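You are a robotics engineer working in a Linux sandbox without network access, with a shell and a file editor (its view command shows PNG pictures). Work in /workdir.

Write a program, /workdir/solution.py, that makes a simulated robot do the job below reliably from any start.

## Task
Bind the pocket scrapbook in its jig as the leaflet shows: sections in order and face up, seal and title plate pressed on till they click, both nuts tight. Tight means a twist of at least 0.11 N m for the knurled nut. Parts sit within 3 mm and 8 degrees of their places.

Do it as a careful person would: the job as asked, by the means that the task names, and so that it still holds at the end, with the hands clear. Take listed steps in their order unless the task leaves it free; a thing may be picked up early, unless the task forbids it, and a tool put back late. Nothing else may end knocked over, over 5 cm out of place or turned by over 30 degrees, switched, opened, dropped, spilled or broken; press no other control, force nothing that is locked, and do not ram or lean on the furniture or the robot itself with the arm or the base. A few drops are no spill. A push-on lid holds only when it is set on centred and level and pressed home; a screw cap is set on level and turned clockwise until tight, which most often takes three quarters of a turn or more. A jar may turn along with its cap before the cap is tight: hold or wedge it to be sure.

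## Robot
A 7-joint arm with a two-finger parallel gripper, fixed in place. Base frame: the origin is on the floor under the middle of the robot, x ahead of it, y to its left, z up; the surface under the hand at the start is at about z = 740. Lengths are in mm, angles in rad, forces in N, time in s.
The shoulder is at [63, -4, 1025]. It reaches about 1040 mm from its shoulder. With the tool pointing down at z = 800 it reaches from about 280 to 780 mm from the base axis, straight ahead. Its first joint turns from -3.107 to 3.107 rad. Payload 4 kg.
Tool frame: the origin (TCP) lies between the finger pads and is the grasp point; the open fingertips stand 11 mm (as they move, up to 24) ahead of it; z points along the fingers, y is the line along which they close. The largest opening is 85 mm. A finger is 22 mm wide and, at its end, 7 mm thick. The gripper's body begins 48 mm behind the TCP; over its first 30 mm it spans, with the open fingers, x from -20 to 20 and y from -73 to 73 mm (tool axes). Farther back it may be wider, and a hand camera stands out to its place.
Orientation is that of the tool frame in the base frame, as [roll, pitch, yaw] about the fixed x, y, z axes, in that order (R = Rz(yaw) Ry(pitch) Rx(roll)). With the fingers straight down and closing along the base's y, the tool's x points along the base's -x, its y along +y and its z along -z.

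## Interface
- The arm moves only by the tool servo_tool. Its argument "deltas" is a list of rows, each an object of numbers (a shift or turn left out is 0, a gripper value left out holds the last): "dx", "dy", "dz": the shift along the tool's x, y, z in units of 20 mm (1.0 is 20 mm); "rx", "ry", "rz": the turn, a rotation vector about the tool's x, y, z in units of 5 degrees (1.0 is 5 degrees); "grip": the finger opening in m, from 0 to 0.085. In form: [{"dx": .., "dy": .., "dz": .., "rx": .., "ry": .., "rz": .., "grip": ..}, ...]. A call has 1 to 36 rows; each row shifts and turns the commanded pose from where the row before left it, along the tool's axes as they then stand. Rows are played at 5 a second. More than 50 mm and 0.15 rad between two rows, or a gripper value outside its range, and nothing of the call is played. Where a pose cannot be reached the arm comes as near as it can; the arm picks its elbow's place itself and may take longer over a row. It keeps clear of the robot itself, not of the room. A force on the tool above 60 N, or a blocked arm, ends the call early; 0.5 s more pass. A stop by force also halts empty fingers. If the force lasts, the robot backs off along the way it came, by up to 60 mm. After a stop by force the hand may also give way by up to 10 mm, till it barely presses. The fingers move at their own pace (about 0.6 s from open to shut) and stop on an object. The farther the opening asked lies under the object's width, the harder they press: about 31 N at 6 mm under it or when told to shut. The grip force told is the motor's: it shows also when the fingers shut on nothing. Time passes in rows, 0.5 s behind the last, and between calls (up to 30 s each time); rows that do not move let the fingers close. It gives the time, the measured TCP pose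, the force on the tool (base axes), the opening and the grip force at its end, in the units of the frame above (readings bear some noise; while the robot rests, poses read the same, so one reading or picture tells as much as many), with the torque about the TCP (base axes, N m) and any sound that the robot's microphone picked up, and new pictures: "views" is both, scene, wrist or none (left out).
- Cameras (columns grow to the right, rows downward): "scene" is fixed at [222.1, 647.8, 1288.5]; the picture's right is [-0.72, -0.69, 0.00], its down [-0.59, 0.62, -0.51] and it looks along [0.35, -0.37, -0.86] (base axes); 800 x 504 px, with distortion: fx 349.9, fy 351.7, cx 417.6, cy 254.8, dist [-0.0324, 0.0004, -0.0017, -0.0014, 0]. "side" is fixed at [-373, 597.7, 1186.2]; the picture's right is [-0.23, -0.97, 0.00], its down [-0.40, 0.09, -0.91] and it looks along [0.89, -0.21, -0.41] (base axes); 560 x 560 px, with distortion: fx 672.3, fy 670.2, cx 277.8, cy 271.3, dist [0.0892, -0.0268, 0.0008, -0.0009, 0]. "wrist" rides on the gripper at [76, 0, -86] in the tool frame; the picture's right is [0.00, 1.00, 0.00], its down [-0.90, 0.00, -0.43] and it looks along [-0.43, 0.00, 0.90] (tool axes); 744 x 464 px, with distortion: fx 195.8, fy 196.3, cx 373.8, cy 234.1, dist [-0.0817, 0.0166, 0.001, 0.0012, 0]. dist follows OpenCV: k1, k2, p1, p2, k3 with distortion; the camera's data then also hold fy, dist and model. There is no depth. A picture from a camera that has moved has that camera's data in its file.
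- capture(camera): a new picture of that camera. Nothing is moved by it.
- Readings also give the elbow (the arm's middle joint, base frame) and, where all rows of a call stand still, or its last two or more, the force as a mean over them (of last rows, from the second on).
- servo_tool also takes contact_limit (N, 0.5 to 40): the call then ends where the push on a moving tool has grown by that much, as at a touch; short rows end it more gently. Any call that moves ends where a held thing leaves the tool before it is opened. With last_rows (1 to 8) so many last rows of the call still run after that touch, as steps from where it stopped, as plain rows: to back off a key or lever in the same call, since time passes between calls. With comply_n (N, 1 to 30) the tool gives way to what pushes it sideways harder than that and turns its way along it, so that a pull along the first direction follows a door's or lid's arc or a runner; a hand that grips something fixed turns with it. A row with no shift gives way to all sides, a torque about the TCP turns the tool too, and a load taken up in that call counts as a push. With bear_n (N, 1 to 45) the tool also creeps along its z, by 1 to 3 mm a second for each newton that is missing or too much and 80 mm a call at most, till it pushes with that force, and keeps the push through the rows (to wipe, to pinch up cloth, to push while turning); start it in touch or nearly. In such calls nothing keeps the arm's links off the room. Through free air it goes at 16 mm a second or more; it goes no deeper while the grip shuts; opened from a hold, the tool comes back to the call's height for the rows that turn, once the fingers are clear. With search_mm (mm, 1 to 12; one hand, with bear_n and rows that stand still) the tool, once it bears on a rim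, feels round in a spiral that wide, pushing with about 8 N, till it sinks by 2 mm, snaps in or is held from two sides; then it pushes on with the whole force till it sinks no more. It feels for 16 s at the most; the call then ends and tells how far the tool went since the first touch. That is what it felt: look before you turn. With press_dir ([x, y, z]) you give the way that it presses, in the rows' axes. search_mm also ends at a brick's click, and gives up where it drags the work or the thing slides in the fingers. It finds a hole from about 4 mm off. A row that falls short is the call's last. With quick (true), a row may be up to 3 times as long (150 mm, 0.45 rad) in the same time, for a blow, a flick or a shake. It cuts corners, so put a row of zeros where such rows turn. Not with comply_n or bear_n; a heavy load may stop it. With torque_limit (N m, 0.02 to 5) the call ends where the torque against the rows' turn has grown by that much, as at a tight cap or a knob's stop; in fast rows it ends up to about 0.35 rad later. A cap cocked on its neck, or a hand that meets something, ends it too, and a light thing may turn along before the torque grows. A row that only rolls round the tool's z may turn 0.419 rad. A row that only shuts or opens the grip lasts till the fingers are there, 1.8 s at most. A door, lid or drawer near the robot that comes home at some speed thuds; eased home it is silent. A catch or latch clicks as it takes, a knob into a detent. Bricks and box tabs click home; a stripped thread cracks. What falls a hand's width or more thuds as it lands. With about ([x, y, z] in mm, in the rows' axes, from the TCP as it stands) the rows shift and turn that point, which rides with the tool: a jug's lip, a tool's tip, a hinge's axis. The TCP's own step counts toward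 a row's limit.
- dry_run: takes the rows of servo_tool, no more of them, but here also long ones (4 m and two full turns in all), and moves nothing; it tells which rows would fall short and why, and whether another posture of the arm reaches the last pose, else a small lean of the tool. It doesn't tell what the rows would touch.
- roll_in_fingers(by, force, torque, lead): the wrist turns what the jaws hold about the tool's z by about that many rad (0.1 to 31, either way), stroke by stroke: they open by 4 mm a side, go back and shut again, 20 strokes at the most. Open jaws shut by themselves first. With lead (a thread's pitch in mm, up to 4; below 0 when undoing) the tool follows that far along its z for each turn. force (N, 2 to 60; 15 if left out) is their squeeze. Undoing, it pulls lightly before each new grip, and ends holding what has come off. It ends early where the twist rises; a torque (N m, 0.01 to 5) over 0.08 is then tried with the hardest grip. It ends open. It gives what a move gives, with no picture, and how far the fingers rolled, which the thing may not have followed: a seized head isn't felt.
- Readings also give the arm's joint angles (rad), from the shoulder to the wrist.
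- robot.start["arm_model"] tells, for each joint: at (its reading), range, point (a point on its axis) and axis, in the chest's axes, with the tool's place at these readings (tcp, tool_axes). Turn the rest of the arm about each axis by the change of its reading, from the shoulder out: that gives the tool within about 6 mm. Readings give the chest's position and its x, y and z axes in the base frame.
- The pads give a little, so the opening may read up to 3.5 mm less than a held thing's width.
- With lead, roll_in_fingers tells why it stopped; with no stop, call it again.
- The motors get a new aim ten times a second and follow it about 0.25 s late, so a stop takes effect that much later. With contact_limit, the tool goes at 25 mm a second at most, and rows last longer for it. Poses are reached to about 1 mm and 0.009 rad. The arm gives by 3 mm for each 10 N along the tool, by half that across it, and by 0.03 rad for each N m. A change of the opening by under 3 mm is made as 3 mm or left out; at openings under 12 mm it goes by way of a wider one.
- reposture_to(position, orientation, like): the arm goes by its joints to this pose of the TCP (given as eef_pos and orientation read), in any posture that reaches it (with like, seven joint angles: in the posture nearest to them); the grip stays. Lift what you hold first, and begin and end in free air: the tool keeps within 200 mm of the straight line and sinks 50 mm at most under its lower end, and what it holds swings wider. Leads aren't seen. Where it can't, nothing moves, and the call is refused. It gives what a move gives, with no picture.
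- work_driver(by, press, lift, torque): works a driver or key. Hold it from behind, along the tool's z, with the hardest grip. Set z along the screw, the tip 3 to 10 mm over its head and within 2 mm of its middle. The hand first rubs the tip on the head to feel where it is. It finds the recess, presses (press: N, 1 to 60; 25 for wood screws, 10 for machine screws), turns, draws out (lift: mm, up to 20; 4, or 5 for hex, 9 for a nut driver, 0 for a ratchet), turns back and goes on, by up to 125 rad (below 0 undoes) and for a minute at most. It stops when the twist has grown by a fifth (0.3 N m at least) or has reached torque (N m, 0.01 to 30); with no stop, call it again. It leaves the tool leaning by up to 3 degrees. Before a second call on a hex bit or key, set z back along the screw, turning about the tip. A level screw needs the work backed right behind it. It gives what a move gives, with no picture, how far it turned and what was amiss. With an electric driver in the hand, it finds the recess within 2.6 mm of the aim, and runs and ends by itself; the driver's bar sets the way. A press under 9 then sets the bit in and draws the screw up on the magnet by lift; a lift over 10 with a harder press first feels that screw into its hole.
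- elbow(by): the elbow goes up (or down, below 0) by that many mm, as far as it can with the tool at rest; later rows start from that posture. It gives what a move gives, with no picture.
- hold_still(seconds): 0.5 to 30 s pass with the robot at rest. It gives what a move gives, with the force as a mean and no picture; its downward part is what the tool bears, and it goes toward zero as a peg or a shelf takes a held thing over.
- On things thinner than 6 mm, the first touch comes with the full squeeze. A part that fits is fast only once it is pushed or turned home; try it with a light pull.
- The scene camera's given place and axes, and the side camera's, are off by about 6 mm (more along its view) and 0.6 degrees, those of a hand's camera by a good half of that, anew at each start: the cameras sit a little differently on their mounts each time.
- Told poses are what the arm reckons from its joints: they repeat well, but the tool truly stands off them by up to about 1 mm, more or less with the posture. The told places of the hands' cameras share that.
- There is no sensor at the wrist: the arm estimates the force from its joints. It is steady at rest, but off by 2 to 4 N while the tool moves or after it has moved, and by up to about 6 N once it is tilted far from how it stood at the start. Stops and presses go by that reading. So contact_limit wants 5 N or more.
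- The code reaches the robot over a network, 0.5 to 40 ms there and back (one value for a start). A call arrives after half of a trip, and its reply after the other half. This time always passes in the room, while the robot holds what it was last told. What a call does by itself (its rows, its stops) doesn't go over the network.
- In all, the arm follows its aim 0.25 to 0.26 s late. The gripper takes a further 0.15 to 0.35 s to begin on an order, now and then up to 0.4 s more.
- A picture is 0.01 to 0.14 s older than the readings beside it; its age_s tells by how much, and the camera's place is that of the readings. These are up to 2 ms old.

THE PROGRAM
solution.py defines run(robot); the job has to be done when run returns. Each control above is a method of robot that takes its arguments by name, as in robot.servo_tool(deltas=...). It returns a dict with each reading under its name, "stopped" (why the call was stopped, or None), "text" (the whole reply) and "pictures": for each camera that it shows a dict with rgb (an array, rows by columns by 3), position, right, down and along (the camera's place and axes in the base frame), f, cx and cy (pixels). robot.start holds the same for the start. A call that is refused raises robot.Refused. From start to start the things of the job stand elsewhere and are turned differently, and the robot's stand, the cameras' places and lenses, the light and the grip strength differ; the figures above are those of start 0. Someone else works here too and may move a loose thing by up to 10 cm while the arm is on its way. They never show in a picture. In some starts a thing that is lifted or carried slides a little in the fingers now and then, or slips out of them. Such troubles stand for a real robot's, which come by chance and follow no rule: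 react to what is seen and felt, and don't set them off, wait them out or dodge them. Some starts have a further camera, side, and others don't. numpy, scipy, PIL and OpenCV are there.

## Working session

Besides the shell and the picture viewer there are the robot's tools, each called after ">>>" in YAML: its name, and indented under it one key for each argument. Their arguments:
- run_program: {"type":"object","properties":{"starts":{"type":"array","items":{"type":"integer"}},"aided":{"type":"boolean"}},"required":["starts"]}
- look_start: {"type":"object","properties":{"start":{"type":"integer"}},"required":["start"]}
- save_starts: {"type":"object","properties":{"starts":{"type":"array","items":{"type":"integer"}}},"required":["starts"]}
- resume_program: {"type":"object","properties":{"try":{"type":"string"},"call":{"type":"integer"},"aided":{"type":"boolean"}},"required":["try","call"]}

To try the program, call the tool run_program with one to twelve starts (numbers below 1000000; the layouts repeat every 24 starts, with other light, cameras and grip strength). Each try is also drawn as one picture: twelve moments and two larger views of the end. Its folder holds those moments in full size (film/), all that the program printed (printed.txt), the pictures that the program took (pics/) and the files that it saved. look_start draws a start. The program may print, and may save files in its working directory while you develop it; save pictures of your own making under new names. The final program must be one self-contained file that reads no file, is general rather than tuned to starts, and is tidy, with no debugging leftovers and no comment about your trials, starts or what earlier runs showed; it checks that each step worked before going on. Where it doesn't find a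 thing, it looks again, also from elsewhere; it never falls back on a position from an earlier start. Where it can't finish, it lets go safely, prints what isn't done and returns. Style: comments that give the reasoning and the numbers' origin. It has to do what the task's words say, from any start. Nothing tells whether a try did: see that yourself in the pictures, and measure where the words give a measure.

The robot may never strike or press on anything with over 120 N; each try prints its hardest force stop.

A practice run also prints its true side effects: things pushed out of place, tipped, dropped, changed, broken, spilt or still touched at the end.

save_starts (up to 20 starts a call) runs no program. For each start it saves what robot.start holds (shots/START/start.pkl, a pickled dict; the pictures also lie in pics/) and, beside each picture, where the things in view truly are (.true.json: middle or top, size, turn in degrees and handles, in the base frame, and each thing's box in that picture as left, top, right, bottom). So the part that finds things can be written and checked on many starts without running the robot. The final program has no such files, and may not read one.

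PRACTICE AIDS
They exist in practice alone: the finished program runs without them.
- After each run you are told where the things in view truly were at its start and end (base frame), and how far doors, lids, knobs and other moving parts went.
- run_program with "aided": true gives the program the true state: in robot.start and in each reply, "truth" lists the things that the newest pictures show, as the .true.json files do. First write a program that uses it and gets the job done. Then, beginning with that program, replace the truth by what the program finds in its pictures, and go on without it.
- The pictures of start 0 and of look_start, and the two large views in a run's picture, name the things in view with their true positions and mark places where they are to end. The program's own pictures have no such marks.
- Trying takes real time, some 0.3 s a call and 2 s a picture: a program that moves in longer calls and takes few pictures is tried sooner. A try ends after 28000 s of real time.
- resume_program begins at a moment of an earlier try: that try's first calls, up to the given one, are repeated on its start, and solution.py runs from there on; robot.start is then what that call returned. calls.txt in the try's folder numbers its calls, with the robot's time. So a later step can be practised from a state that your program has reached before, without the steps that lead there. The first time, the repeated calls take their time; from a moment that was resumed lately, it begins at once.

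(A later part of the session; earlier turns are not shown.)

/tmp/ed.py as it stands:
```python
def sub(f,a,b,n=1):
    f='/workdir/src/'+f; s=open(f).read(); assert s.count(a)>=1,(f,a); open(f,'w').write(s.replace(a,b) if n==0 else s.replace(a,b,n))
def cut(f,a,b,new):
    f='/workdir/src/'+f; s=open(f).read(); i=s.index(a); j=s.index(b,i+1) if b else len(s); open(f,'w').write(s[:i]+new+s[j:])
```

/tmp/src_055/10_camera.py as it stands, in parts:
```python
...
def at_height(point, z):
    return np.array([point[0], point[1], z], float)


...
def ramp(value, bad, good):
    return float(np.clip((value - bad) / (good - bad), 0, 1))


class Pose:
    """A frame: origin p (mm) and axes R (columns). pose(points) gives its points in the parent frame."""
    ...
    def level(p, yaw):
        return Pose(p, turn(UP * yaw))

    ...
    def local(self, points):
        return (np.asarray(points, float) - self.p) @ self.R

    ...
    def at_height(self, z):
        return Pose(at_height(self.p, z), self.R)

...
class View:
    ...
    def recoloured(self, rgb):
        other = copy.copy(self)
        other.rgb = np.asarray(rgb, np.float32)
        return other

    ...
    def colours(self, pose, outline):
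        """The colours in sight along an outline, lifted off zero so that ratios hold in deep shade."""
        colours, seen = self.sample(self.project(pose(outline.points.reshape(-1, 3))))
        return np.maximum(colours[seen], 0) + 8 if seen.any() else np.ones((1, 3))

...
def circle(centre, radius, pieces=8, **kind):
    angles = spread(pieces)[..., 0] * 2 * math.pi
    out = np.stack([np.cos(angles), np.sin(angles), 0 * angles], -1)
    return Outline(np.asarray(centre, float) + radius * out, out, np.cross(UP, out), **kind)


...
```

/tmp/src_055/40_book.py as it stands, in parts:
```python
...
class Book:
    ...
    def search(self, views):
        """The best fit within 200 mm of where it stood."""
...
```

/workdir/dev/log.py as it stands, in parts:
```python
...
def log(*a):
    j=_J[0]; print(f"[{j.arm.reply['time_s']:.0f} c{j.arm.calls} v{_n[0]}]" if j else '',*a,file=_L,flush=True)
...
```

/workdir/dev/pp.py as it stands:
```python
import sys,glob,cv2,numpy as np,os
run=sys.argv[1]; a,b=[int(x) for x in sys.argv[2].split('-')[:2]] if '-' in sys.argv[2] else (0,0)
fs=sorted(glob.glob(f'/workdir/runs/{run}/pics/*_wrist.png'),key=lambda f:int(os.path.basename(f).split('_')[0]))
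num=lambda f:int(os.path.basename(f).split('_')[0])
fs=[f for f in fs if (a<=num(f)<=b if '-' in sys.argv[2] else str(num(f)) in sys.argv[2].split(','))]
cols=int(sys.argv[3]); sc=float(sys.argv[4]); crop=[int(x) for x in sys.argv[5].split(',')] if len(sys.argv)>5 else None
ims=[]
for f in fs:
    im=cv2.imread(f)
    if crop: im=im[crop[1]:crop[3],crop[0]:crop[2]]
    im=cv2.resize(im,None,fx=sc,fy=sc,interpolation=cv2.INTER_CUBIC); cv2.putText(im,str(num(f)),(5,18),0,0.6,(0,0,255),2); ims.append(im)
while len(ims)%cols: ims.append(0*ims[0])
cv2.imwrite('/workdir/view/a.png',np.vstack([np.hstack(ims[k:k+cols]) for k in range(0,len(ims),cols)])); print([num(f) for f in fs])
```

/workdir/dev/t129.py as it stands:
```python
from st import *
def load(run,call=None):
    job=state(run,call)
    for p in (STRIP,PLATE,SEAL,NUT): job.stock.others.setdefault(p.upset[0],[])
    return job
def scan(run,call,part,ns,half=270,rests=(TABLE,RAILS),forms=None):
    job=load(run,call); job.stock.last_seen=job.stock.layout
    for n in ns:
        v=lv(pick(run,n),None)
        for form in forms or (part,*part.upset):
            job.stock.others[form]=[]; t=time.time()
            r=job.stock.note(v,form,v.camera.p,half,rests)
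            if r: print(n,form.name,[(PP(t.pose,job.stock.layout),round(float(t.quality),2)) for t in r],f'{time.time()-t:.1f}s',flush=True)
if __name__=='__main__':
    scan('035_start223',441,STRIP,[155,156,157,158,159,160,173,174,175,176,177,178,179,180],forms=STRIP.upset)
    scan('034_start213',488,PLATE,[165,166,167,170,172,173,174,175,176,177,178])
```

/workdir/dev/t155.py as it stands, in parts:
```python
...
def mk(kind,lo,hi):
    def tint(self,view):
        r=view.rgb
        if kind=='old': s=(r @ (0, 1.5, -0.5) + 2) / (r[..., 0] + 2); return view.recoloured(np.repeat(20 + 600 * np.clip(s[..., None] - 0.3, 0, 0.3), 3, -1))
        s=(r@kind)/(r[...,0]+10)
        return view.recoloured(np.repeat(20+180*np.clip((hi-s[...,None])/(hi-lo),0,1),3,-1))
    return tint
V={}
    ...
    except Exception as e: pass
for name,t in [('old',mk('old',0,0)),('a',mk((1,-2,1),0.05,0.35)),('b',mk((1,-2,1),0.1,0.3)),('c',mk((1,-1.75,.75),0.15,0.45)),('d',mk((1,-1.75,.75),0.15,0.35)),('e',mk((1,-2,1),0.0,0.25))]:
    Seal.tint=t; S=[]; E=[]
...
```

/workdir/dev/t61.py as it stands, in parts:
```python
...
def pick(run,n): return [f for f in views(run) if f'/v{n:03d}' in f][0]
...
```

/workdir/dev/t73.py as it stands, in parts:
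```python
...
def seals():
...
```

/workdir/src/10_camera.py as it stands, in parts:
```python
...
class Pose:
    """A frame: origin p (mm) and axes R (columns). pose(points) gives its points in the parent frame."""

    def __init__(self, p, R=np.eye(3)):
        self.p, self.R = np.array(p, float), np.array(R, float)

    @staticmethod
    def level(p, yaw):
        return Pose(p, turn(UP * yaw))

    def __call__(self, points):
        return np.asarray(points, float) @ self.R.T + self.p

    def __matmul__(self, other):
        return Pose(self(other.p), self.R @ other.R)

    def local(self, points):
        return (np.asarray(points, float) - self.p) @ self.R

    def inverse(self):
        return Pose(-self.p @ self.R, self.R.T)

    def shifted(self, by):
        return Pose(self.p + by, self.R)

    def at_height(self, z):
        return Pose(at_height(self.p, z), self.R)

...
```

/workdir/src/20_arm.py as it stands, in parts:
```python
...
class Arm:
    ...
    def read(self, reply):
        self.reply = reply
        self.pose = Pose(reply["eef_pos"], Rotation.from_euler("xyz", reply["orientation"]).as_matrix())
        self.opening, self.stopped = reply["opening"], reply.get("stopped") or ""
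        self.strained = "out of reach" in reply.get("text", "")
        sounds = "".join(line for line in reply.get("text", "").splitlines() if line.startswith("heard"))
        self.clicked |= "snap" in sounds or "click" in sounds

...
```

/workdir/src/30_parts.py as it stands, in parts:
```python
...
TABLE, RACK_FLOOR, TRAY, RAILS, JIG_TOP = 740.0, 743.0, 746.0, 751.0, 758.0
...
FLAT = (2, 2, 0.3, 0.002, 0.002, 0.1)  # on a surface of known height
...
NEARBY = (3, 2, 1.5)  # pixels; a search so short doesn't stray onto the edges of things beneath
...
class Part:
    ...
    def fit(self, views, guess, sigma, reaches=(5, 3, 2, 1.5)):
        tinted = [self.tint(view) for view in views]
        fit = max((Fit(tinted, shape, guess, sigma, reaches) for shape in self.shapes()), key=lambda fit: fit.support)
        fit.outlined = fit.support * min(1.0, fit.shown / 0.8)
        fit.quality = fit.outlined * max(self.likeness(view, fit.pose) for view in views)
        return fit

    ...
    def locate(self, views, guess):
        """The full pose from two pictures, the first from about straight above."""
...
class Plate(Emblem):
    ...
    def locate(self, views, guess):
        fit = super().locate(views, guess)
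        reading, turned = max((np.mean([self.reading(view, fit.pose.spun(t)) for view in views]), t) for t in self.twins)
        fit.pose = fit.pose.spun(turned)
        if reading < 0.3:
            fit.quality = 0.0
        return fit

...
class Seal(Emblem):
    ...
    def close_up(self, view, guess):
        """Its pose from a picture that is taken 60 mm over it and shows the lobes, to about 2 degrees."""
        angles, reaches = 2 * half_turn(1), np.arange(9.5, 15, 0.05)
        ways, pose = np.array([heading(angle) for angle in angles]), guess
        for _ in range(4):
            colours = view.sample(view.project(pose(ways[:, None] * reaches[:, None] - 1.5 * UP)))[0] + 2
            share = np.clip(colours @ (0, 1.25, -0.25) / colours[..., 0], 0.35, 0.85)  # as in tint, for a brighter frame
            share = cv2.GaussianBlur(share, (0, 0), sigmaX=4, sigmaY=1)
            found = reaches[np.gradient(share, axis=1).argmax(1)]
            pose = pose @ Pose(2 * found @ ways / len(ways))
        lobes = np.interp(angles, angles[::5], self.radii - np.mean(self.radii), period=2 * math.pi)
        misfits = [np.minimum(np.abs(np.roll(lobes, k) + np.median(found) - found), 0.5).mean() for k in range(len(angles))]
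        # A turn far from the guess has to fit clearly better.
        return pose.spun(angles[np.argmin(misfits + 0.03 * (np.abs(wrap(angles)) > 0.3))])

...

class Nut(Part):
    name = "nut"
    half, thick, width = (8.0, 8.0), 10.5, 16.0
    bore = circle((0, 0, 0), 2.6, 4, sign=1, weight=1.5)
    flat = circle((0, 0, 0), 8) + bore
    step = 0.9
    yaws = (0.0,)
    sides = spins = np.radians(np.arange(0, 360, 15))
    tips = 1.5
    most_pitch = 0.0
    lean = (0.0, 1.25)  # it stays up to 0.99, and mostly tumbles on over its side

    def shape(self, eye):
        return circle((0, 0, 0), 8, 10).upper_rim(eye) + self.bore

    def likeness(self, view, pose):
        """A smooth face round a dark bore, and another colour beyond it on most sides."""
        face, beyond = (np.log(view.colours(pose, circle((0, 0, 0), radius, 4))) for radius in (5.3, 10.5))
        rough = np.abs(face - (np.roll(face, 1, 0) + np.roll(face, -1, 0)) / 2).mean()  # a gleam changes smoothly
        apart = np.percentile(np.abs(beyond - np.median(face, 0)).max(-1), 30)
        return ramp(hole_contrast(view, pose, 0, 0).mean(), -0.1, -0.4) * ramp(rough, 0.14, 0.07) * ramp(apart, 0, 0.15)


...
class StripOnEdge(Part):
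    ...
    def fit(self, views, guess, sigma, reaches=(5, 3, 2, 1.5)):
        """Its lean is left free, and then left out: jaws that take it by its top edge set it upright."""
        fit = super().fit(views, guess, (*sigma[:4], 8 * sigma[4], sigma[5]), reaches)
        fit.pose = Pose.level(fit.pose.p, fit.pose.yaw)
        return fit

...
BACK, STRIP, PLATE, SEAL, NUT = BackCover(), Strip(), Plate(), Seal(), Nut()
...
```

>>> save_starts:
  starts: [5021,5022,5023,5024,5025,5026,5027,5028,5029,5030,5031,5032,5033,5034,5035,5036,5037,5038,5039,5040]

```text
shots/5021: start.pkl, pics/000_scene.true.json, pics/000_wrist.true.json, pics/000_side.true.json
shots/5022: start.pkl, pics/000_scene.true.json, pics/000_wrist.true.json, pics/000_side.true.json
shots/5023: start.pkl, pics/000_scene.true.json, pics/000_wrist.true.json, pics/000_side.true.json
shots/5024: start.pkl, pics/000_scene.true.json, pics/000_wrist.true.json, pics/000_side.true.json
shots/5025: start.pkl, pics/000_scene.true.json, pics/000_wrist.true.json, pics/000_side.true.json
shots/5026: start.pkl, pics/000_scene.true.json, pics/000_wrist.true.json, pics/000_side.true.json
shots/5027: start.pkl, pics/000_scene.true.json, pics/000_wrist.true.json, pics/000_side.true.json
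shots/5028: start.pkl, pics/000_scene.true.json, pics/000_wrist.true.json, pics/000_side.true.json
shots/5029: start.pkl, pics/000_scene.true.json, pics/000_wrist.true.json, pics/000_side.true.json
shots/5030: start.pkl, pics/000_scene.true.json, pics/000_wrist.true.json, pics/000_side.true.json
shots/5031: start.pkl, pics/000_scene.true.json, pics/000_wrist.true.json, pics/000_side.true.json
shots/5032: start.pkl, pics/000_scene.true.json, pics/000_wrist.true.json, pics/000_side.true.json
shots/5033: start.pkl, pics/000_scene.true.json, pics/000_wrist.true.json, pics/000_side.true.json
shots/5034: start.pkl, pics/000_scene.true.json, pics/000_wrist.true.json, pics/000_side.true.json
shots/5035: start.pkl, pics/000_scene.true.json, pics/000_wrist.true.json, pics/000_side.true.json
shots/5036: start.pkl, pics/000_scene.true.json, pics/000_wrist.true.json, pics/000_side.true.json
shots/5037: start.pkl, pics/000_scene.true.json, pics/000_wrist.true.json, pics/000_side.true.json
shots/5038: start.pkl, pics/000_scene.true.json, pics/000_wrist.true.json, pics/000_side.true.json
shots/5039: start.pkl, pics/000_scene.true.json, pics/000_wrist.true.json, pics/000_side.true.json
shots/5040: start.pkl, pics/000_scene.true.json, pics/000_wrist.true.json, pics/000_side.true.json
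```

```bash
cd /workdir; python - <<'E'
import pickle,glob,numpy as np
np.set_printoptions(precision=2,suppress=True,linewidth=200)
for f in sorted(glob.glob('shots/50??/start.pkl')):
    s=pickle.load(open(f,'rb')); p=np.array(s['eef_pos']); j=np.array(s['joint angles'])
    if j[1]<0.1 or abs(j[2])>1 or j[5]<0.8: print(f.split('/')[1], p.round(), round(float(np.hypot(p[0]-60,p[1]))), j, np.array(s['elbow']).round())
print([ (j['range']) for j in s['arm_model']['joints']] if 'joints' in s['arm_model'] else s['arm_model'])
E
ls -d runs/*_start49
```

```text
5011 [ 451.   89. 1073.] 401 [-0.55  0.42 -1.16  1.5   0.39  1.48  2.53] [ 198.  -96. 1411.]
5012 [ 453.   80. 1087.] 401 [-0.57  0.41 -1.16  1.46  0.38  1.51  2.56] [ 193.  -96. 1412.]
5014 [543.  14. 985.] 483 [-0.53  0.66 -1.01  1.43  0.56  1.35  2.65] [ 275. -137. 1359.]
5024 [ 448.  106. 1091.] 402 [-0.47  0.38 -1.08  1.45  0.34  1.51  2.54] [ 191.  -76. 1417.]
5036 [ 457.   48. 1060.] 400 [-0.64  0.41 -1.1   1.53  0.37  1.43  2.65] [ 185. -103. 1413.]
{'at': [1.56067, 0.45152, 0.00175, 1.45526, -0.00122, 1.23447, 1.58179], 'range': [[-3.05433, 3.05433], [-2.19911, 2.19911], [-3.05433, 3.05433], [0.03491, 2.53073], [-3.05433, 3.05433], [-2.04204, 2.04204], [-3.05433, 3.05433]], 'point': [[60.0, 0.0, -128.4], [65.4, -0.1, 0.0], [72.7, 91.7, 189.3], [67.2, 183.5, 378.6], [63.2, 380.3, 309.9], [64.2, 480.4, 274.9], [63.9, 480.4, 107.5]], 'axis': [[0.0, 0.0, 1.0], [-0.9999, 0.0101, 0.0], [-0.0044, -0.4363, -0.8998], [-0.9999, 0.0116, -0.0007], [-0.0112, -0.944, 0.3297], [-0.9999, 0.012, 0.0004], [0.0004, -0.0003, 1.0]], 'slides': [False, False, False, False, False, False, False], 'tcp': [63.9, 480.4, -34.6], 'tool_axes': [[-1.0, 0.001, 0.0004], [0.001, 1.0, 0.0003], [-0.0004, 0.0003, -1.0]]}ls: cannot access 'runs/*_start49':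 No such file or directory
```

```bash
cd /workdir/dev; python - <<'E'
s=open('t155.py').read()
i=s.index("for name,t in"); 
s=s[:i]+'''for name,t in [('old',mk('old',0,0)),('c',mk((1,-1.75,.75),0.15,0.45)),('f',mk((1,-1.5,.5),0.25,0.55)),('g',mk((1,-1.75,.75),0.15,0.55)),('h',mk((1,-1.75,.75),0.2,0.5)),('i',mk((1,-1.5,.5),0.2,0.6)),('j',mk((1,-1.5,.5),0.2,0.5)),('k',mk((1,-1.5,.5),0.25,0.65))]:
    Seal.tint=t; S=[]; E=[]
    for run,ns,p,yaw,q in data:
        if run not in V or len(ns)<3: continue
        g=Pose.level(p,yaw); fs=[SEAL.fit([v],g,FLAT,NEARBY) for v in V[run]]
        S.append([f.support for f in fs]); E.append([g.local(f.pose.p)[:2] for f in fs])
    S=np.array(S); E=np.array(E)
    print(name,'mean',S.mean(0).round(2),'p10',np.percentile(S,10,axis=0).round(2),'min',S.min(0).round(2),'0-1',(E[:,0]-E[:,1]).std(0).round(2),'0-2',(E[:,0]-E[:,2]).std(0).round(2),'1-2',(E[:,1]-E[:,2]).std(0).round(2),'0',E[:,0].mean(0).round(2),flush=True)
'''
open('t155.py','w').write(s)
E
python t155.py; grep -n "SEAL\.\|Seal" ../src/*.py | head -20; sed -n '/^class FaceDown/,/^[A-Z_]* =/p' ../src/30_parts.py | head -120
```

```text
old mean [0.69 0.69 0.59] p10 [0.52 0.6  0.42] min [0.39 0.53 0.33] 0-1 [0.99 0.69] 0-2 [0.92 1.15] 1-2 [1.1  1.12] 0 [-0.06 -0.02]
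c mean [0.71 0.65 0.84] p10 [0.58 0.57 0.69] min [0.52 0.48 0.46] 0-1 [0.8  0.59] 0-2 [0.63 0.78] 1-2 [0.78 0.59] 0 [ 0.12 -0.17]
f mean [0.75 0.71 0.79] p10 [0.62 0.62 0.56] min [0.5  0.52 0.41] 0-1 [0.79 0.55] 0-2 [0.65 0.86] 1-2 [0.85 0.68] 0 [ 0.07 -0.12]
g mean [0.75 0.71 0.8 ] p10 [0.62 0.61 0.58] min [0.51 0.54 0.42] 0-1 [0.8  0.55] 0-2 [0.65 0.82] 1-2 [0.83 0.63] 0 [ 0.07 -0.12]
h mean [0.75 0.7  0.79] p10 [0.61 0.6  0.56] min [0.49 0.52 0.42] 0-1 [0.8  0.54] 0-2 [0.64 0.86] 1-2 [0.85 0.7 ] 0 [ 0.06 -0.09]
i mean [0.74 0.73 0.8 ] p10 [0.63 0.62 0.6 ] min [0.47 0.57 0.43] 0-1 [0.79 0.59] 0-2 [0.68 0.84] 1-2 [0.83 0.62] 0 [ 0.02 -0.12]
j mean [0.71 0.67 0.84] p10 [0.59 0.58 0.69] min [0.51 0.5  0.45] 0-1 [0.77 0.61] 0-2 [0.65 0.8 ] 1-2 [0.76 0.58] 0 [ 0.11 -0.18]
k mean [0.75 0.74 0.73] p10 [0.63 0.63 0.52] min [0.55 0.57 0.41] 0-1 [0.8  0.62] 0-2 [0.72 0.93] 1-2 [0.88 0.74] 0 [-0.01 -0.08]
../src/30_parts.py:378:class Seal(Emblem):
../src/30_parts.py:540:BACK, STRIP, PLATE, SEAL, NUT = BackCover(), Strip(), Plate(), Seal(), Nut()
../src/30_parts.py:543:SEAL.upset = (FaceDown(SEAL, lambda margin: circle((0, 0, 0), SEAL.half[0] + margin, 16), NUT.spins),)
../src/50_stock.py:226:            self.others[SEAL] = [Track(plate @ Pose((-64, 0, SEAL.thick - PLATE.thick)))]
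../src/60_job.py:676:        if SEAL.likeness(view, seat) < 0.5:
../src/60_job.py:678:        return SEAL.close_up(view, seat)
../src/60_job.py:695:                arm.grip(SEAL.width - 10)
class FaceDown(Part):
    """An emblem that shows its plain brass back."""

    step = 0.9
    slack, tips = Emblem.slack, Emblem.tips
    least = 0.55
    lean = (0.0, 1.98)  # on its edge it stays up to 1.8

    def __init__(self, emblem, outline, spins):
        self.name, self.half, self.thick, self.width = f"overturned {emblem.name}", emblem.half, emblem.thick, emblem.width
        self.outline, self.flat, self.yaws = outline, outline(0), emblem.yaws
        self.twins = self.spins = self.sides = spins

    def likeness(self, view, pose):
        """Brass that ends on all sides, unlike the strip, and has no bore, unlike a nut."""
        rgb = cv2.GaussianBlur(view.plan(pose, np.multiply(self.half, 0.7), 1.0)[0].clip(0) + 8, (0, 0), 0.7)
        grey = np.log(rgb.mean(-1))
        rough = np.abs(grey - cv2.GaussianBlur(grey, (0, 0), 2)).max()
        return brassiness(rgb.reshape(-1, 3), view.colours(pose, self.outline(3)), 6) * ramp(rough, 0.3, 0.15)


BACK, STRIP, PLATE, SEAL, NUT = BackCover(), Strip(), Plate(), Seal(), Nut()
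STRIP.upset, NUT.upset = (StripOnEdge(),), (TippedNut(),)
PLATE.upset = (FaceDown(PLATE, lambda margin: rectangle(np.add(PLATE.half, margin), piece=4, trim=1), PLATE.twins),)
SEAL.upset = (FaceDown(SEAL, lambda margin: circle((0, 0, 0), SEAL.half[0] + margin, 16), NUT.spins),)
# In the leaflet's order.
BOARDS = [Section(name + " section") for name in (
```

```bash
cd /workdir; python - <<'E'
import sys; sys.path.insert(0,'/tmp')
from ed import *
cut('30_parts.py',"    def likeness(self, view, pose):\n        red, green, _ = view.colours(pose, circle((0, 0, 0), 9, 4)).T","class Nut(Part)",'''    @staticmethod
    def redness(rgb):
        """Brass in shade is nearly as red as the wax, but has less blue in it. A sheen takes wax down to 0.3."""
        return rgb @ (1, -1.5, 0.5) / (rgb[..., 0] + 10)

    def likeness(self, view, pose):
        return ramp(np.percentile(self.redness(view.colours(pose, circle((0, 0, 0), 9, 4))), 30), 0.18, 0.32)

    def tint(self, view):
        """Red shows dark and all else pale."""
        return view.recoloured(np.repeat(20 + 450 * np.clip(0.6 - self.redness(view.rgb)[..., None], 0, 0.4), 3, -1))


''')
sub('30_parts.py',"0.35, 0.85)  # as in tint, for a brighter frame","0.35, 0.85)  # wax is low, the frame high")
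E
bash dev/build.sh dev/log.py; cd dev; cat > t156.py <<'E'
from t129 import *
data=pickle.load(open('/tmp/seals.pkl','rb'))
R=[];Q=[];B=[]
for run,ns,p,yaw,q in data:
    if len(ns)<3: continue
    g=Pose.level(p,yaw); vs=[lv(pick(run,n),None) for n in ns]
    fs=[SEAL.fit([v],g,FLAT,NEARBY) for v in vs]
    R.append([np.percentile(SEAL.redness(v.colours(f.pose, circle((0, 0, 0), 9, 4))),30) for v,f in zip(vs,fs)]); Q.append(SEAL.locate(vs[:2],g).quality)
    L=open(f'/workdir/runs/{run}/log.txt').read()
    m=re.search(r'\[\d+ c(\d+) v(\d+)\] == thread brass strip.*?\[\d+ c\d+ v(\d+)\]   locate q \S+ \((\S+?),(\S+?),(\S+) y(\S+)',L,re.S)
    if m:
        job=load(run,int(m[1])); s=(job.stock.layout@Pose.level((float(m[4]),float(m[5]),0),math.radians(float(m[7])))).at_height(float(m[6]))
        B.append([np.percentile(SEAL.redness(lv(pick(run,n),None).colours(s, circle((0, 0, 0), 5, 4))),30) for n in (int(m[3])-2,int(m[3])-1)])
print('wax',np.percentile(R,(0,5,50),axis=0).round(2).tolist()); print('brass',np.percentile(B,(50,95,100),axis=0).round(2).tolist()); print('locate q',np.sort(Q)[:10].round(2))
scan('060_start269',530,SEAL,[171,173,174,175,176,187,212],rests=(RAILS,))
E
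python t156.py; python - <<'E'
import re
L=open('/workdir/runs/059_start271/calls.txt').read().splitlines()
print(';'.join(l.replace('servo_tool','S').replace('capture','C').replace(' s ',' ') for l in L[330:430]))
E
```

```text
2698 solution.py
wax [[0.31, 0.42, 0.35], [0.4, 0.44, 0.48], [0.5, 0.51, 0.57]]
brass [[-0.06, 0.04], [0.13, 0.13], [0.16, 0.14]]
locate q [0.54 0.57 0.59 0.6  0.6  0.6  0.61 0.61 0.62 0.63]
171 seal [('(-76.5,-158.8,758.0 y0.0 t0.0)', 0.65)] 0.2s
173 seal [('(-74.9,-160.3,757.9 y0.0 t0.0)', 0.49)] 0.2s
174 seal [('(-75.4,-158.4,757.9 y0.0 t0.0)', 0.54)] 0.2s
175 seal [('(-74.4,-157.8,757.9 y0.0 t0.0)', 0.54)] 0.2s
176 seal [('(-75.3,-158.3,758.0 y0.0 t0.0)', 0.54)] 0.2s
187 seal [('(-74.7,-159.4,757.8 y0.0 t0.0)', 0.89)] 0.2s
212 seal [('(-75.7,-158.1,758.0 y0.0 t0.0)', 0.49)] 0.2s
331 438.6 S;332 438.6 C;333 440.1 S;334 441.2 S;335 442.3 S;336 442.3 C;337 443.4 S;338 443.4 C;339 444.6 S;340 446.9 S;341 446.9 C;342 448.6 S;343 448.6 C;344 449.8 S;345 450.9 S;346 452.4 S;347 453.5 S;348 453.6 C;349 455.0 S;350 456.7 S;351 456.7 C;352 462.5 S;353 462.5 C;354 463.7 S;355 465.4 S;356 465.5 C;357 466.7 S;358 468.2 S;359 469.3 S;360 469.3 C;361 470.4 S;362 470.5 C;363 473.4 S;364 473.4 C;365 475.1 S;366 475.2 C;367 476.3 S;368 477.4 S;369 478.9 S;370 480.2 S;371 480.2 C;372 481.7 S;373 483.4 S;374 483.4 C;375 488.6 S;376 489.5 S;377 490.4 S;378 490.4 C;379 491.6 S;380 491.6 C;381 494.0 S;382 494.1 C;383 497.2 S;384 499.3 S;385 499.3 C;386 517.5 S;387 517.5 C;388 536.2 S;389 536.2 C;390 541.6 S;391 542.3 S;392 542.3 C;393 561.4 S;394 561.5 C;395 576.9 S;396 576.9 C;397 593.9 S;398 593.9 C;399 609.7 S;400 609.7 C;401 624.5 S;402 624.5 C;403 643.8 S;404 643.8 C;405 663.2 S;406 663.2 C;407 681.6 S;408 681.6 C;409 699.5 S;410 699.5 C;411 708.0 S;412 708.0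 C;413 717.4 S;414 717.4 C;415 727.0 S;416 727.0 C;417 736.4 S;418 736.5 C;419 745.1 S;420 745.1 C;421 753.9 S;422 753.9 C;423 762.4 S;424 762.4 C;425 770.8 S;426 770.8 C;427 779.2 S;428 779.2 C;429 787.5 S;430 787.5 C
```

View /workdir/runs/059_start271/film.png

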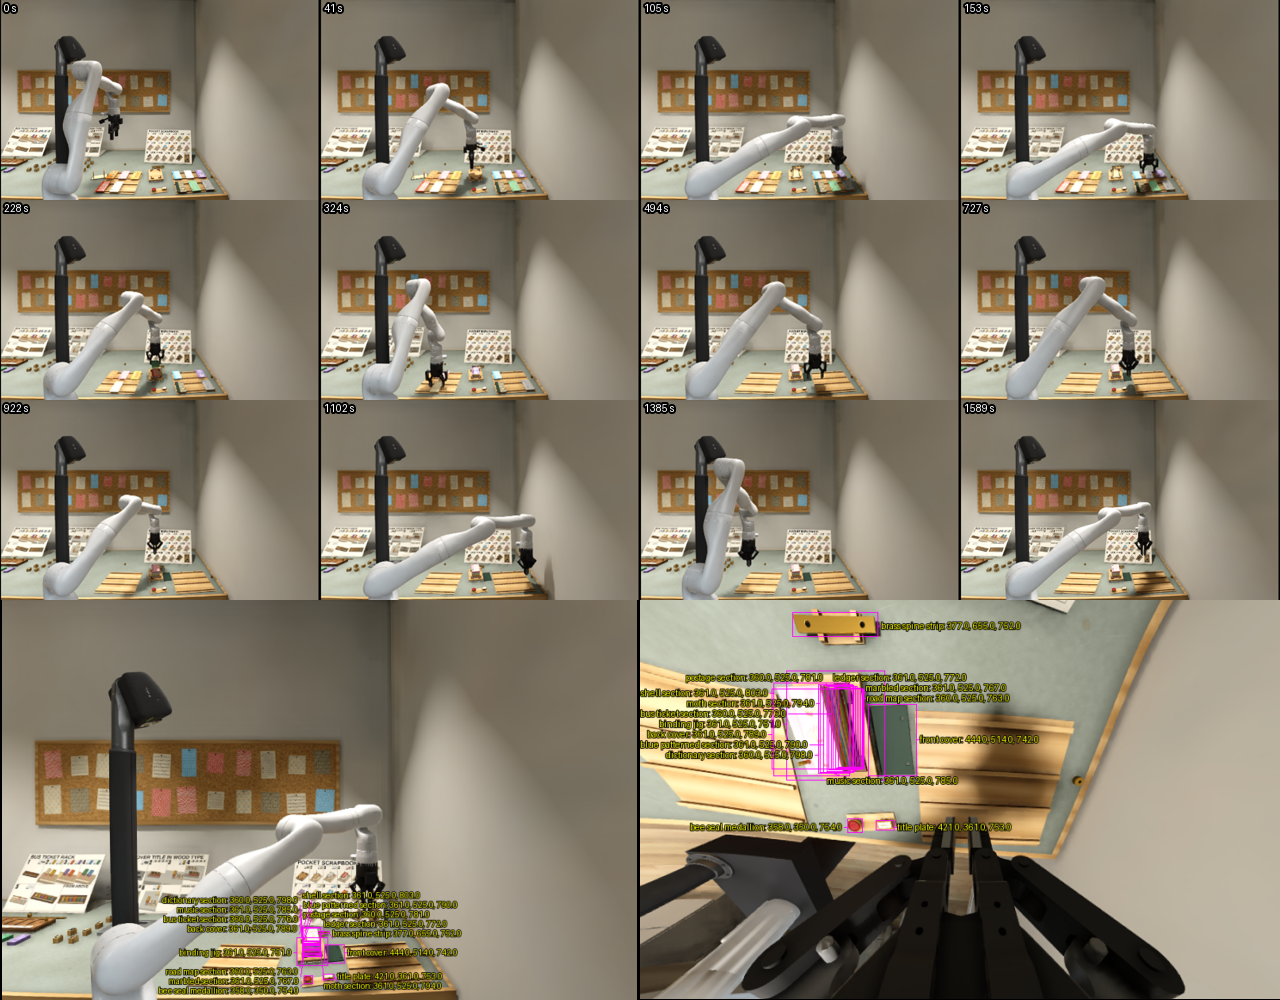

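```bash
cd /workdir/dev; ls ../runs/059_start271/pics/*_wrist.png | sed 's/.*\///;s/_wrist.png//' | awk '{printf "%d:%s ", NR-1,$1}' | cut -c700-1250; echo; grep -c capture <(head -374 ../runs/059_start271/calls.txt)
```

```text
01:328 102:330 103:335 104:337 105:343 106:347 107:349 108:351 109:353 110:359 111:362 112:364 113:369 114:373 115:375 116:379 117:381 118:386 119:389 120:391 121:394 122:399 123:401 124:403 125:405 126:410 127:413 128:417 129:419 130:422 131:425 132:427 133:430 134:433 135:435 136:438 137:440 138:443 139:445 140:448 141:450 142:453 143:455 144:457 145:459 146:462 147:464 148:466 149:468 150:470 151:473 152:475 153:477 154:479 155:481 156:484 157:486 158:488 159:490 160:492 161:497 162:499 163:501 164:503 165:505 166:508 167:510 168:512 169:514 

127
```

```bash
cd /workdir/dev; python pp.py 059_start271 413-450 4 0.8 140,40,620,380
```

```text
[413, 417, 419, 422, 425, 427, 430, 433, 435, 438, 440, 443, 445, 448, 450]
```

View /workdir/view/a.png

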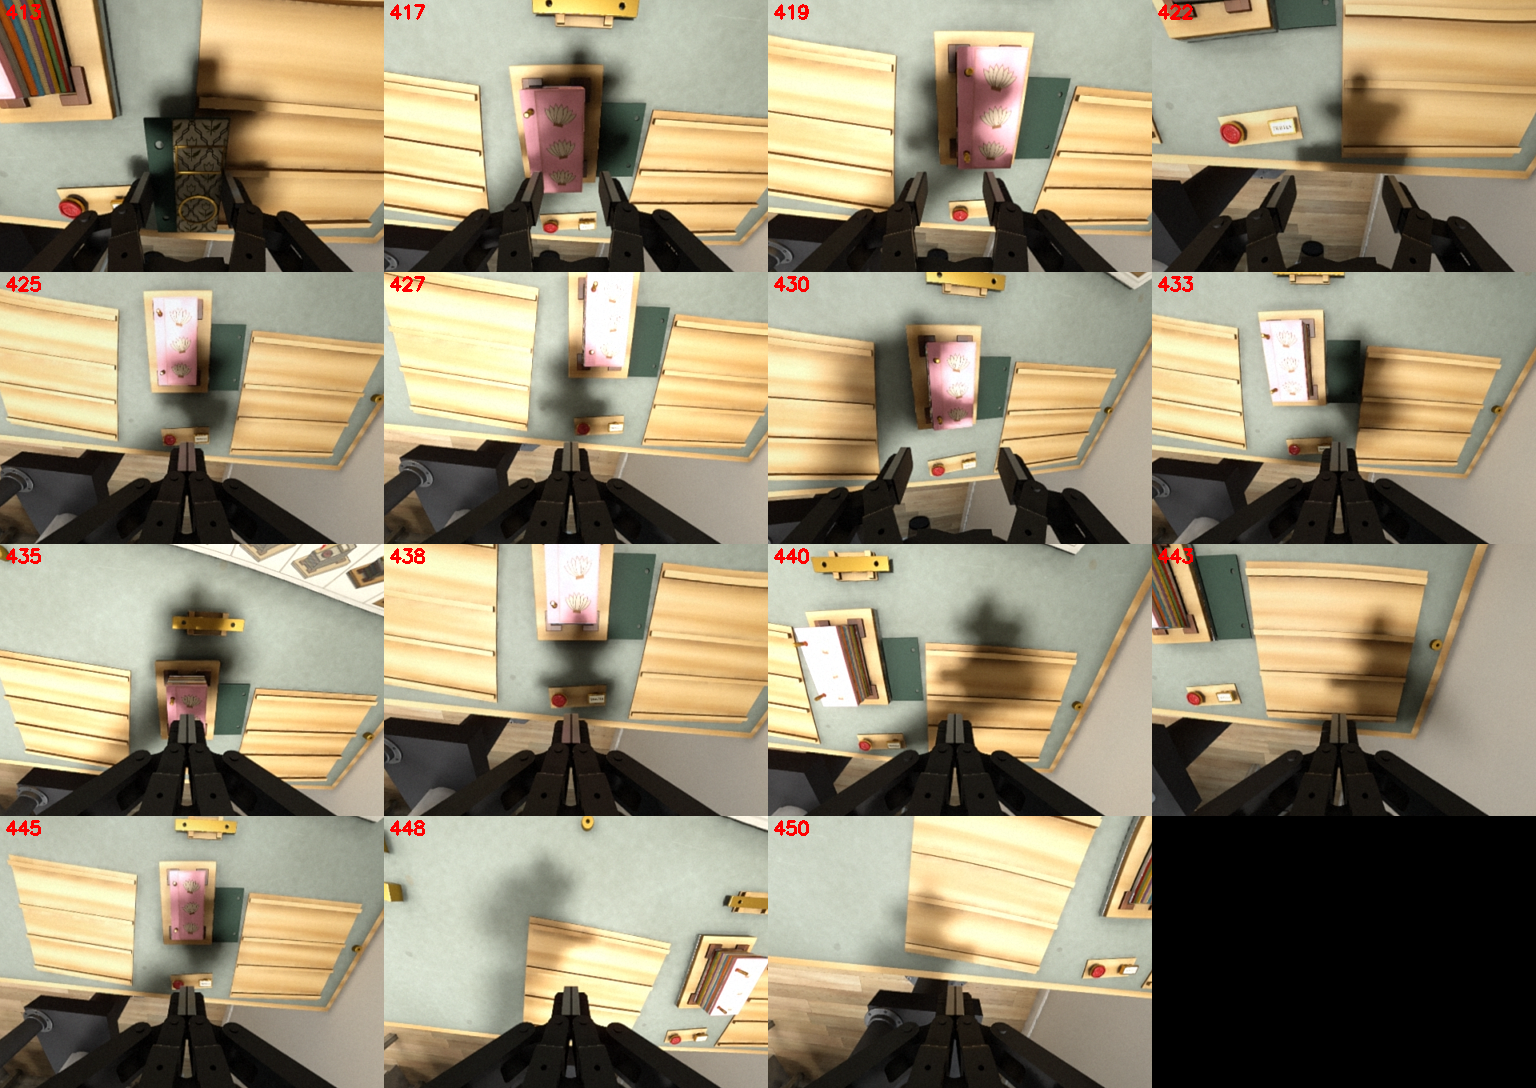

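```bash
cd /workdir; for d in runs/0[2-6]*; do [ -f $d/log.txt ] && awk -v d=$d '/== lay_back/{f=1} /== (survey|new)/{f=0} f && /hold MOVED|SETBACK/{print d, $0}' $d/log.txt; done | cut -c1-170 | tail -40; sed -n '/def firmest/,/^class BackCover/p' src/30_parts.py; sed -n 58,84p src/30_parts.py
```

```text
runs/033_start173 [211 c152 v34]   hold MOVED [ -0.95   0.66 -13.52] [-0.15  1.29 -0.4 ] sup 0.57 0.8 op 74.4
runs/033_start178 [83 c45 v16]   hold MOVED [ 5.98 -0.08 -0.24] [0.78 0.24 0.49] sup 0.28 0.52 op 74.0
runs/033_start178 [91 c52 v17]   hold MOVED [6.39 0.   2.98] [ 0.69  0.19 -0.08] sup 0.4 0.55 op 74.0
runs/033_start178 [98 c59 v18]   hold MOVED [6.35 0.05 5.39] [0.69 0.47 0.52] sup 0.41 0.6 op 74.0
runs/033_start178 [140 c97 v21] SETBACK the back cover doesn't go between the brackets
runs/033_start178 [191 c136 v29]   hold MOVED [ 0.23 -1.35 -0.34] [ 0.04 -0.27  0.15] sup 0.67 0.9 op 74.4
runs/033_start179 [85 c44 v17]   hold MOVED [-0.   -0.55  0.17] [-0.27 -0.17  0.09] sup 0.85 0.85 op 74.5
runs/033_start179 [90 c49 v18]   hold MOVED [-0.   -0.55  0.17] [-0.27 -0.17  0.09] sup 0.85 0.85 op 74.5
runs/033_start179 [101 c59 v19]   hold MOVED [-0.   -0.55  0.17] [-0.27 -0.17  0.09] sup 0.86 0.87 op 74.5
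runs/033_start179 [106 c64 v20]   hold MOVED [-0.   -0.55  0.17] [-0.27 -0.17  0.09] sup 0.84 0.85 op 74.5
runs/033_start179 [111 c69 v21]   hold MOVED [-0.   -0.55  0.17] [-0.27 -0.17  0.09] sup 0.84 0.85 op 74.5
runs/033_start179 [114 c72 v21] SETBACK the back cover doesn't go between the brackets
runs/034_start201 [74 c37 v16]   hold MOVED [-0.29  0.08 -0.61] [-0.02 -0.66 -0.05] sup 0.68 0.86 op 74.4
runs/034_start205 [78 c39 v16]   hold MOVED [ 1.17 -0.73  0.12] [ 0.56 -0.71 -0.06] sup 0.57 0.79 op 74.5
runs/034_start209 [79 c43 v16]   hold MOVED [ 0.06  1.83 -0.58] [0.25 2.67 3.83] sup 0.38 0.82 op 74.4
runs/034_start212 [74 c39 v16]   hold MOVED [-1.5   0.49  0.24] [-0.26  0.68  0.02] sup 0.82 0.86 op 74.4
runs/035_start223 [74 c38 v16]   hold MOVED [-0.6   1.24 -0.17] [-0.01 -0.25 -0.06] sup 0.87 0.89 op 74.5
runs/035_start226 [104 c59 v22]   hold MOVED [-0.09  1.65  0.52] [-0.24  0.82  2.62] sup 0.41 0.91 op 74.4
runs/035_start227 [84 c40 v16]   hold MOVED [-1.03  0.16 -0.63] [-0.36 -0.55 -0.05] sup 0.81 0.81 op 74.5
runs/053_start229 [78 c39 v16]   hold MOVED [ 0.31 -1.11 -0.03] [ 0.7   2.38 -3.78] sup 0.42 0.87 op 74.4
runs/053_start236 [76 c39 v16]   hold MOVED [ 1.82 -0.72  0.79] [-0.43  0.33  0.17] sup 0.77 0.78 op 74.3
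runs/053_start238 [65 c34 v14]   hold MOVED [ 1.51  1.42 -0.35] [ 0.15 -0.23  0.  ] sup 0.9 0.9 op 74.2
runs/053_start239 [78 c40 v16]   hold MOVED [ 0.81  0.06 -0.33] [-0.11 -0.08 -0.24] sup 0.75 0.76 op 74.2
runs/055_start242 [94 c55 v19]   hold MOVED [1.98 0.19 2.45] [ 0.71 -3.9   0.35] sup 0.27 0.73 op 74.5
runs/055_start242 [112 c71 v21] SETBACK the back cover doesn't go between the brackets
runs/055_start243 [120 c82 v21] SETBACK the back cover doesn't go between the brackets
runs/055_start243 [170 c121 v28]   hold MOVED [ 1.12  0.67 -0.5 ] [ 0.04 -0.54  0.9 ] sup 0.79 0.83 op 74.4
runs/055_start243 [208 c156 v33] SETBACK the back cover doesn't go between the brackets
runs/055_start243 [296 c228 v45] SETBACK the back cover doesn't go between the brackets
runs/055_start243 [346 c267 v52]   hold MOVED [0.21 0.89 0.92] [ 0.01 -0.64  0.23] sup 0.55 0.83 op 74.4
runs/055_start249 [75 c37 v16]   hold MOVED [ 0.49 -0.83 -0.14] [-0.32 -0.82 -0.6 ] sup 0.62 0.87 op 74.5
runs/055_start250 [81 c46 v16]   hold MOVED [-6.09  1.36 -7.46] [ 0.07 -0.07  5.09] sup 0.38 0.82 op 74.4
runs/055_start250 [120 c81 v21] SETBACK the back cover doesn't go between the brackets
runs/055_start250 [172 c121 v28]   hold MOVED [-2.37  0.    0.01] [-0.02 -0.22 -0.09] sup 0.82 0.85 op 74.4
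runs/056_start249 [76 c37 v16]   hold MOVED [ 0.43 -1.04  0.79] [ 0.27 -0.3  -0.13] sup 0.64 0.89 op 74.5
runs/056_start250 [100 c60 v22]   hold MOVED [-2.05 -0.48  0.03] [-0.13 -0.18 -0.19] sup 0.87 0.87 op 74.4
runs/060_start263 [92 c51 v16]   hold MOVED [ 2.04 -1.11  0.23] [-0.04 -0.49 -0.39] sup 0.83 0.84 op 74.4
runs/060_start269 [137 c89 v27]   hold MOVED [ 0.45 -1.08  3.78] [-0.45  2.39 -0.38] sup 0.48 0.67 op 74.2
runs/060_start269 [150 c101 v29] SETBACK the back cover doesn't lie between the brackets
runs/060_start271 [73 c39 v16]   hold MOVED [ 0.04 -1.47  0.45] [-0.36  2.1  -3.52] sup 0.4 0.84 op 74.5
    def firmest(self, views, pose, shifts, sigma):
        return max((self.fit(views, pose @ shift, sigma, NEARBY) for shift in shifts), key=lambda fit: fit.support)

    def slips(self, side, pads):
        """How it may move in jaws that hold it at pads: down, along them, or round the line between them."""
        along, across = heading(side), heading(side + math.pi / 2)
        slips = [Pose(mm * UP) for mm in (0, -3, -6, 3)]
        if self.small:
            return slips
        return slips + [Pose(mm * along) for mm in (-8, -4, 4, 8)] + [swing(pads, a * across) for a in SWINGS]

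    def in_jaws(self, view, pose, side, pads):
        """The fit of a part that was held at pose, but may have moved in the jaws."""
        along = np.abs(heading(side)[:2])
        sigma = (0.3, 0.3, 1.5, 0.005, 0.005, 0.02) if self.small else (*(1 + 2 * along), 1, *(0.05 - 0.035 * along), 0.03)
        return self.firmest([view], pose, self.slips(side, pads), sigma)

    def on_book(self, views, seat):
        """The fit of a board at its seat or stuck above it; if it isn't there, that of the board beneath."""
        rises = (0, -self.thick, *range(4, round(JIG_TOP + POST_HEIGHT - seat.p[2]) + 6, 4))
        return self.firmest(views, seat, [Pose(rise * UP) for rise in rises], (1, 1, 1.5, 0.04, 0.06, 0.02))

    def corners(self):
        x, y = self.half
        return box_corners((-x, x), (-y, y), (0, -self.thick))

    def underside(self, inset=0.0):
        xs, ys = (np.linspace(inset - reach, reach - inset, math.ceil(reach / 2) + 1) for reach in self.half)
        return box_corners(xs, ys, (-self.thick,))


class Section(Part):
    half, thick, width = (27.0, 53.0), 4.4, 54.0
    flat = rectangle(half)
    flips = (0.0, math.pi)
    shifts = either_way(12, 24, 35, 45)
    rolls = either_way(2, 4, 8, 13, 19)

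    def __init__(self, name):
        self.name = name

    def shape(self, eye):
        return self.flat.upper_rim(eye) + holes(POSTS[0, 0])

    def likeness(self, view, pose):
        """A busy print can pass for holes, so the margin between the holes must also be plain."""
        rgb, seen, _ = view.plan(pose @ Pose((POSTS[0, 0], 0, 0)), (5, 26), 1.0)
        grey = np.log(np.maximum(rgb.mean(-1), 0) + 40)
        busy = np.abs(cv2.GaussianBlur(grey, (0, 0), 0.8) - cv2.GaussianBlur(grey, (0, 0), 3))
        pierced = max(np.abs(hole_contrast(view, pose, x, y)).max() for x, y, _ in POSTS)
        return ramp(busy[seen].mean() if seen.any() else 0.05, 0.2, 0.0) * ramp(pierced, -0.15, 0.25)


class FrontCover(Section):
    half, thick, width = (28.0, 54.0), 3.0, 56.0
    flat = rectangle(half)
    paper = polygon([(27.3, -53.1), (27.3, 53.1), (-9.5, 53.1), (-9.5, -53.1)], sign=-1)  # pale, on a dark board
    spine = polygon([(-9.5, -54), (-9.5, 54), (-28, 54), (-28, -54)])

    def shape(self, eye):
        return self.paper + self.spine.only(self.spine.out[:, 0, 0] < 0.5).upper_rim(eye) + holes(POSTS[0, 0])


class BackCover(Part):

def brassiness(face, beyond, spared):
    """From 0 to 1. Brass has much less blue in it than the wood or table beyond, of which so many percent are spared."""
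    blue, round_about = np.percentile(face[:, 2] / face[:, 0], 40), np.percentile(beyond[:, 2] / beyond[:, 0], spared)
    return ramp(blue / round_about, 0.95, 0.7) * ramp(np.median(face[:, 1] / face[:, 0]), 0.4, 0.55)


class Part:
    """A kind of loose part: how it is seen and how it is held."""

    name = ""
    half, thick = (0.0, 0.0), 0.0
    place = (0.0, 0.0)  # in the book's frame
    flat = None  # its outline from above
    step = 1.3  # mm a pixel when a picture is searched for it; about what the hand camera gives from 250 mm
    yaws = half_turn(3)  # 1.5 degrees off moves a board's corner by one such pixel
    flips = (0.0,)  # turns that the flat outline doesn't tell apart but the full shape does
    twins = (0.0,)  # turns that pictures from afar don't tell apart
    spins = (0.0,)  # turns that make no difference to the part at all
    least = 0.5  # the quality from which a fit is believed
    upset = ()  # its form when it has fallen the wrong way up
    lean = None  # of such a form: the turn (about the jaws' length, about their line) from which it falls back
    perches = True  # whether it can come to rest on the book
    tipping_rolls = (0.2, 0.4, 0.6, 0.9)  # rad; a fit finds its way from half the step between them
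    rests = ((RAILS, 2.0), (RACK_FLOOR, 1.5), (TABLE, 2.0))  # usual heights, and from how near each is taken as true
    sides = (math.pi / 2, -math.pi / 2)  # where the hand camera may point, in the part's frame
    grip_at = (0.0, 0.0)
```

```bash
cd /workdir; grep -nE "==|SETBACK" runs/055_start250/log.txt | head -20; grep -n "survey\|== new" -A22 runs/055_start250/log.txt | cut -c1-220 | head -50
```

```text
1:[0 c0 v0] == find_jig cpu 0
4:[36 c17 v8] == lay_back_cover cpu 6
35:[120 c81 v21] SETBACK the back cover doesn't go between the brackets
49:[180 c129 v30] == new cpu 18
67:[254 c181 v55] == thread road map section cpu 36
81:[285 c208 v65] == thread marbled section cpu 38
95:[319 c235 v73] == thread ledger section cpu 39
109:[350 c260 v81] == thread bus ticket section cpu 41
118:[486 c320 v111] SETBACK the bus ticket section is not in sight
136:[563 c357 v121] SETBACK stopped in row 1: the held thing left the tool; the commanded pose is now the measured one
49:[180 c129 v30] == new cpu 18
50-[228 c161 v45]   unclear ['(-212.8,19.6,755.8 y1.9 t0.9)', '(-300.8,19.6,756.0 y-0.9 t1.3)', '(-247.7,18.9,753.4 y178.6 t0.9)', '(-299.8,-11.3,761.2 y180.0 t1.2)', '(131.7,-88.3,756.4 y0.9 t1.6)', '(183.3,-88.8,753.1 
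51-[246 c175 v52]   unclear ['(-140.3,-40.2,763.3 y-89.6 t1.0)']
52-[249 c177 v53]   unclear ['(-63.3,30.4,760.6 y179.7 t1.6)']
53-[251 c179 v54]   unclear ['(-140.3,-40.2,763.3 y-89.6 t1.0)']
54-[254 c181 v55]   note title plate [('(17.0,-133.4,756.0 y8.1 t0.0)', 0.83)]
55-[254 c181 v55]    road map section (218.0,51.8,756.3 y-1.4 t0.3) q 0.96 doubt 4.6 next 25.3 rival 18.8
56-[254 c181 v55]    marbled section (-300.5,-120.8,755.7 y0.7 t2.2) q 0.78 doubt 9.7 next 63.6 rival 36.8
57-[254 c181 v55]    ledger section (219.9,-88.1,755.8 y2.4 t0.6) q 0.94 doubt 4.3 next 45.4 rival 33.8
58-[254 c181 v55]    bus ticket section NONE
59-[254 c181 v55]    postage section (306.2,53.2,755.5 y-1.3 t0.7) q 0.91 doubt 4.1 next 54.3 rival 24.9
60-[254 c181 v55]    music section (-212.4,-120.3,756.4 y0.6 t0.2) q 0.92 doubt 5.2 next 21.4 rival 23.1
61-[254 c181 v55]    blue patterned section (130.3,50.9,755.8 y2.6 t1.2) q 0.92 doubt 4.6 next 48.6 rival 36.4
62-[254 c181 v55]    moth section (-300.9,19.4,756.1 y-1.0 t0.7) q 0.87 doubt 6.6 next 55.8 rival 22.7
63-[254 c181 v55]    dictionary section (308.0,-87.1,755.8 y-1.4 t0.0) q 0.95 doubt 3.5 next 18.8 rival 18.6
64-[254 c181 v55]    shell section (-212.6,19.8,755.3 y2.0 t0.8) q 0.94 doubt 6.6 next 32.6 rival 22.2
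65-[254 c181 v55]    front cover (131.2,-88.0,756.3 y0.9 t1.0) q 0.8 doubt 8.2 next 35.1 rival 26.0
66-[254 c181 v55]    tracks 19 bare 92 false [('(-63.3,30.4,760.6 y179.7 t1.6)', 0.6, 32), ('(-247.7,18.9,753.4 y178.6 t0.9)', 0.59, 22), ('(-299.8,-11.3,761.2 y180.0 t1.2)', 0.58, 28), ('(269.4,53.7,755.0 y178.6 t1.4)',
67-[254 c181 v55] == thread road map section cpu 36
68-[258 c185 v57]   bookfit 2 [0.79 0.48] -0.0 sup 0.69 shown 1.0
69-[263 c189 v59]   locate q 0.84 (218.3,51.9,756.0 y-1.4 t0.0) from (218.5,51.9,756.6 y-1.4 t0.7)
70-[264 c190 v59]  grasp road map section (218.3,51.9,756.0 y-1.4 t0.0) side 90 lean [0. 0.] roll 33 cover 8.9 open 68 at [0. 0.] doubt 5.4
71-[268 c193 v59]   grip 44 54.1 [-0.4, 0.8, -2.2]
```

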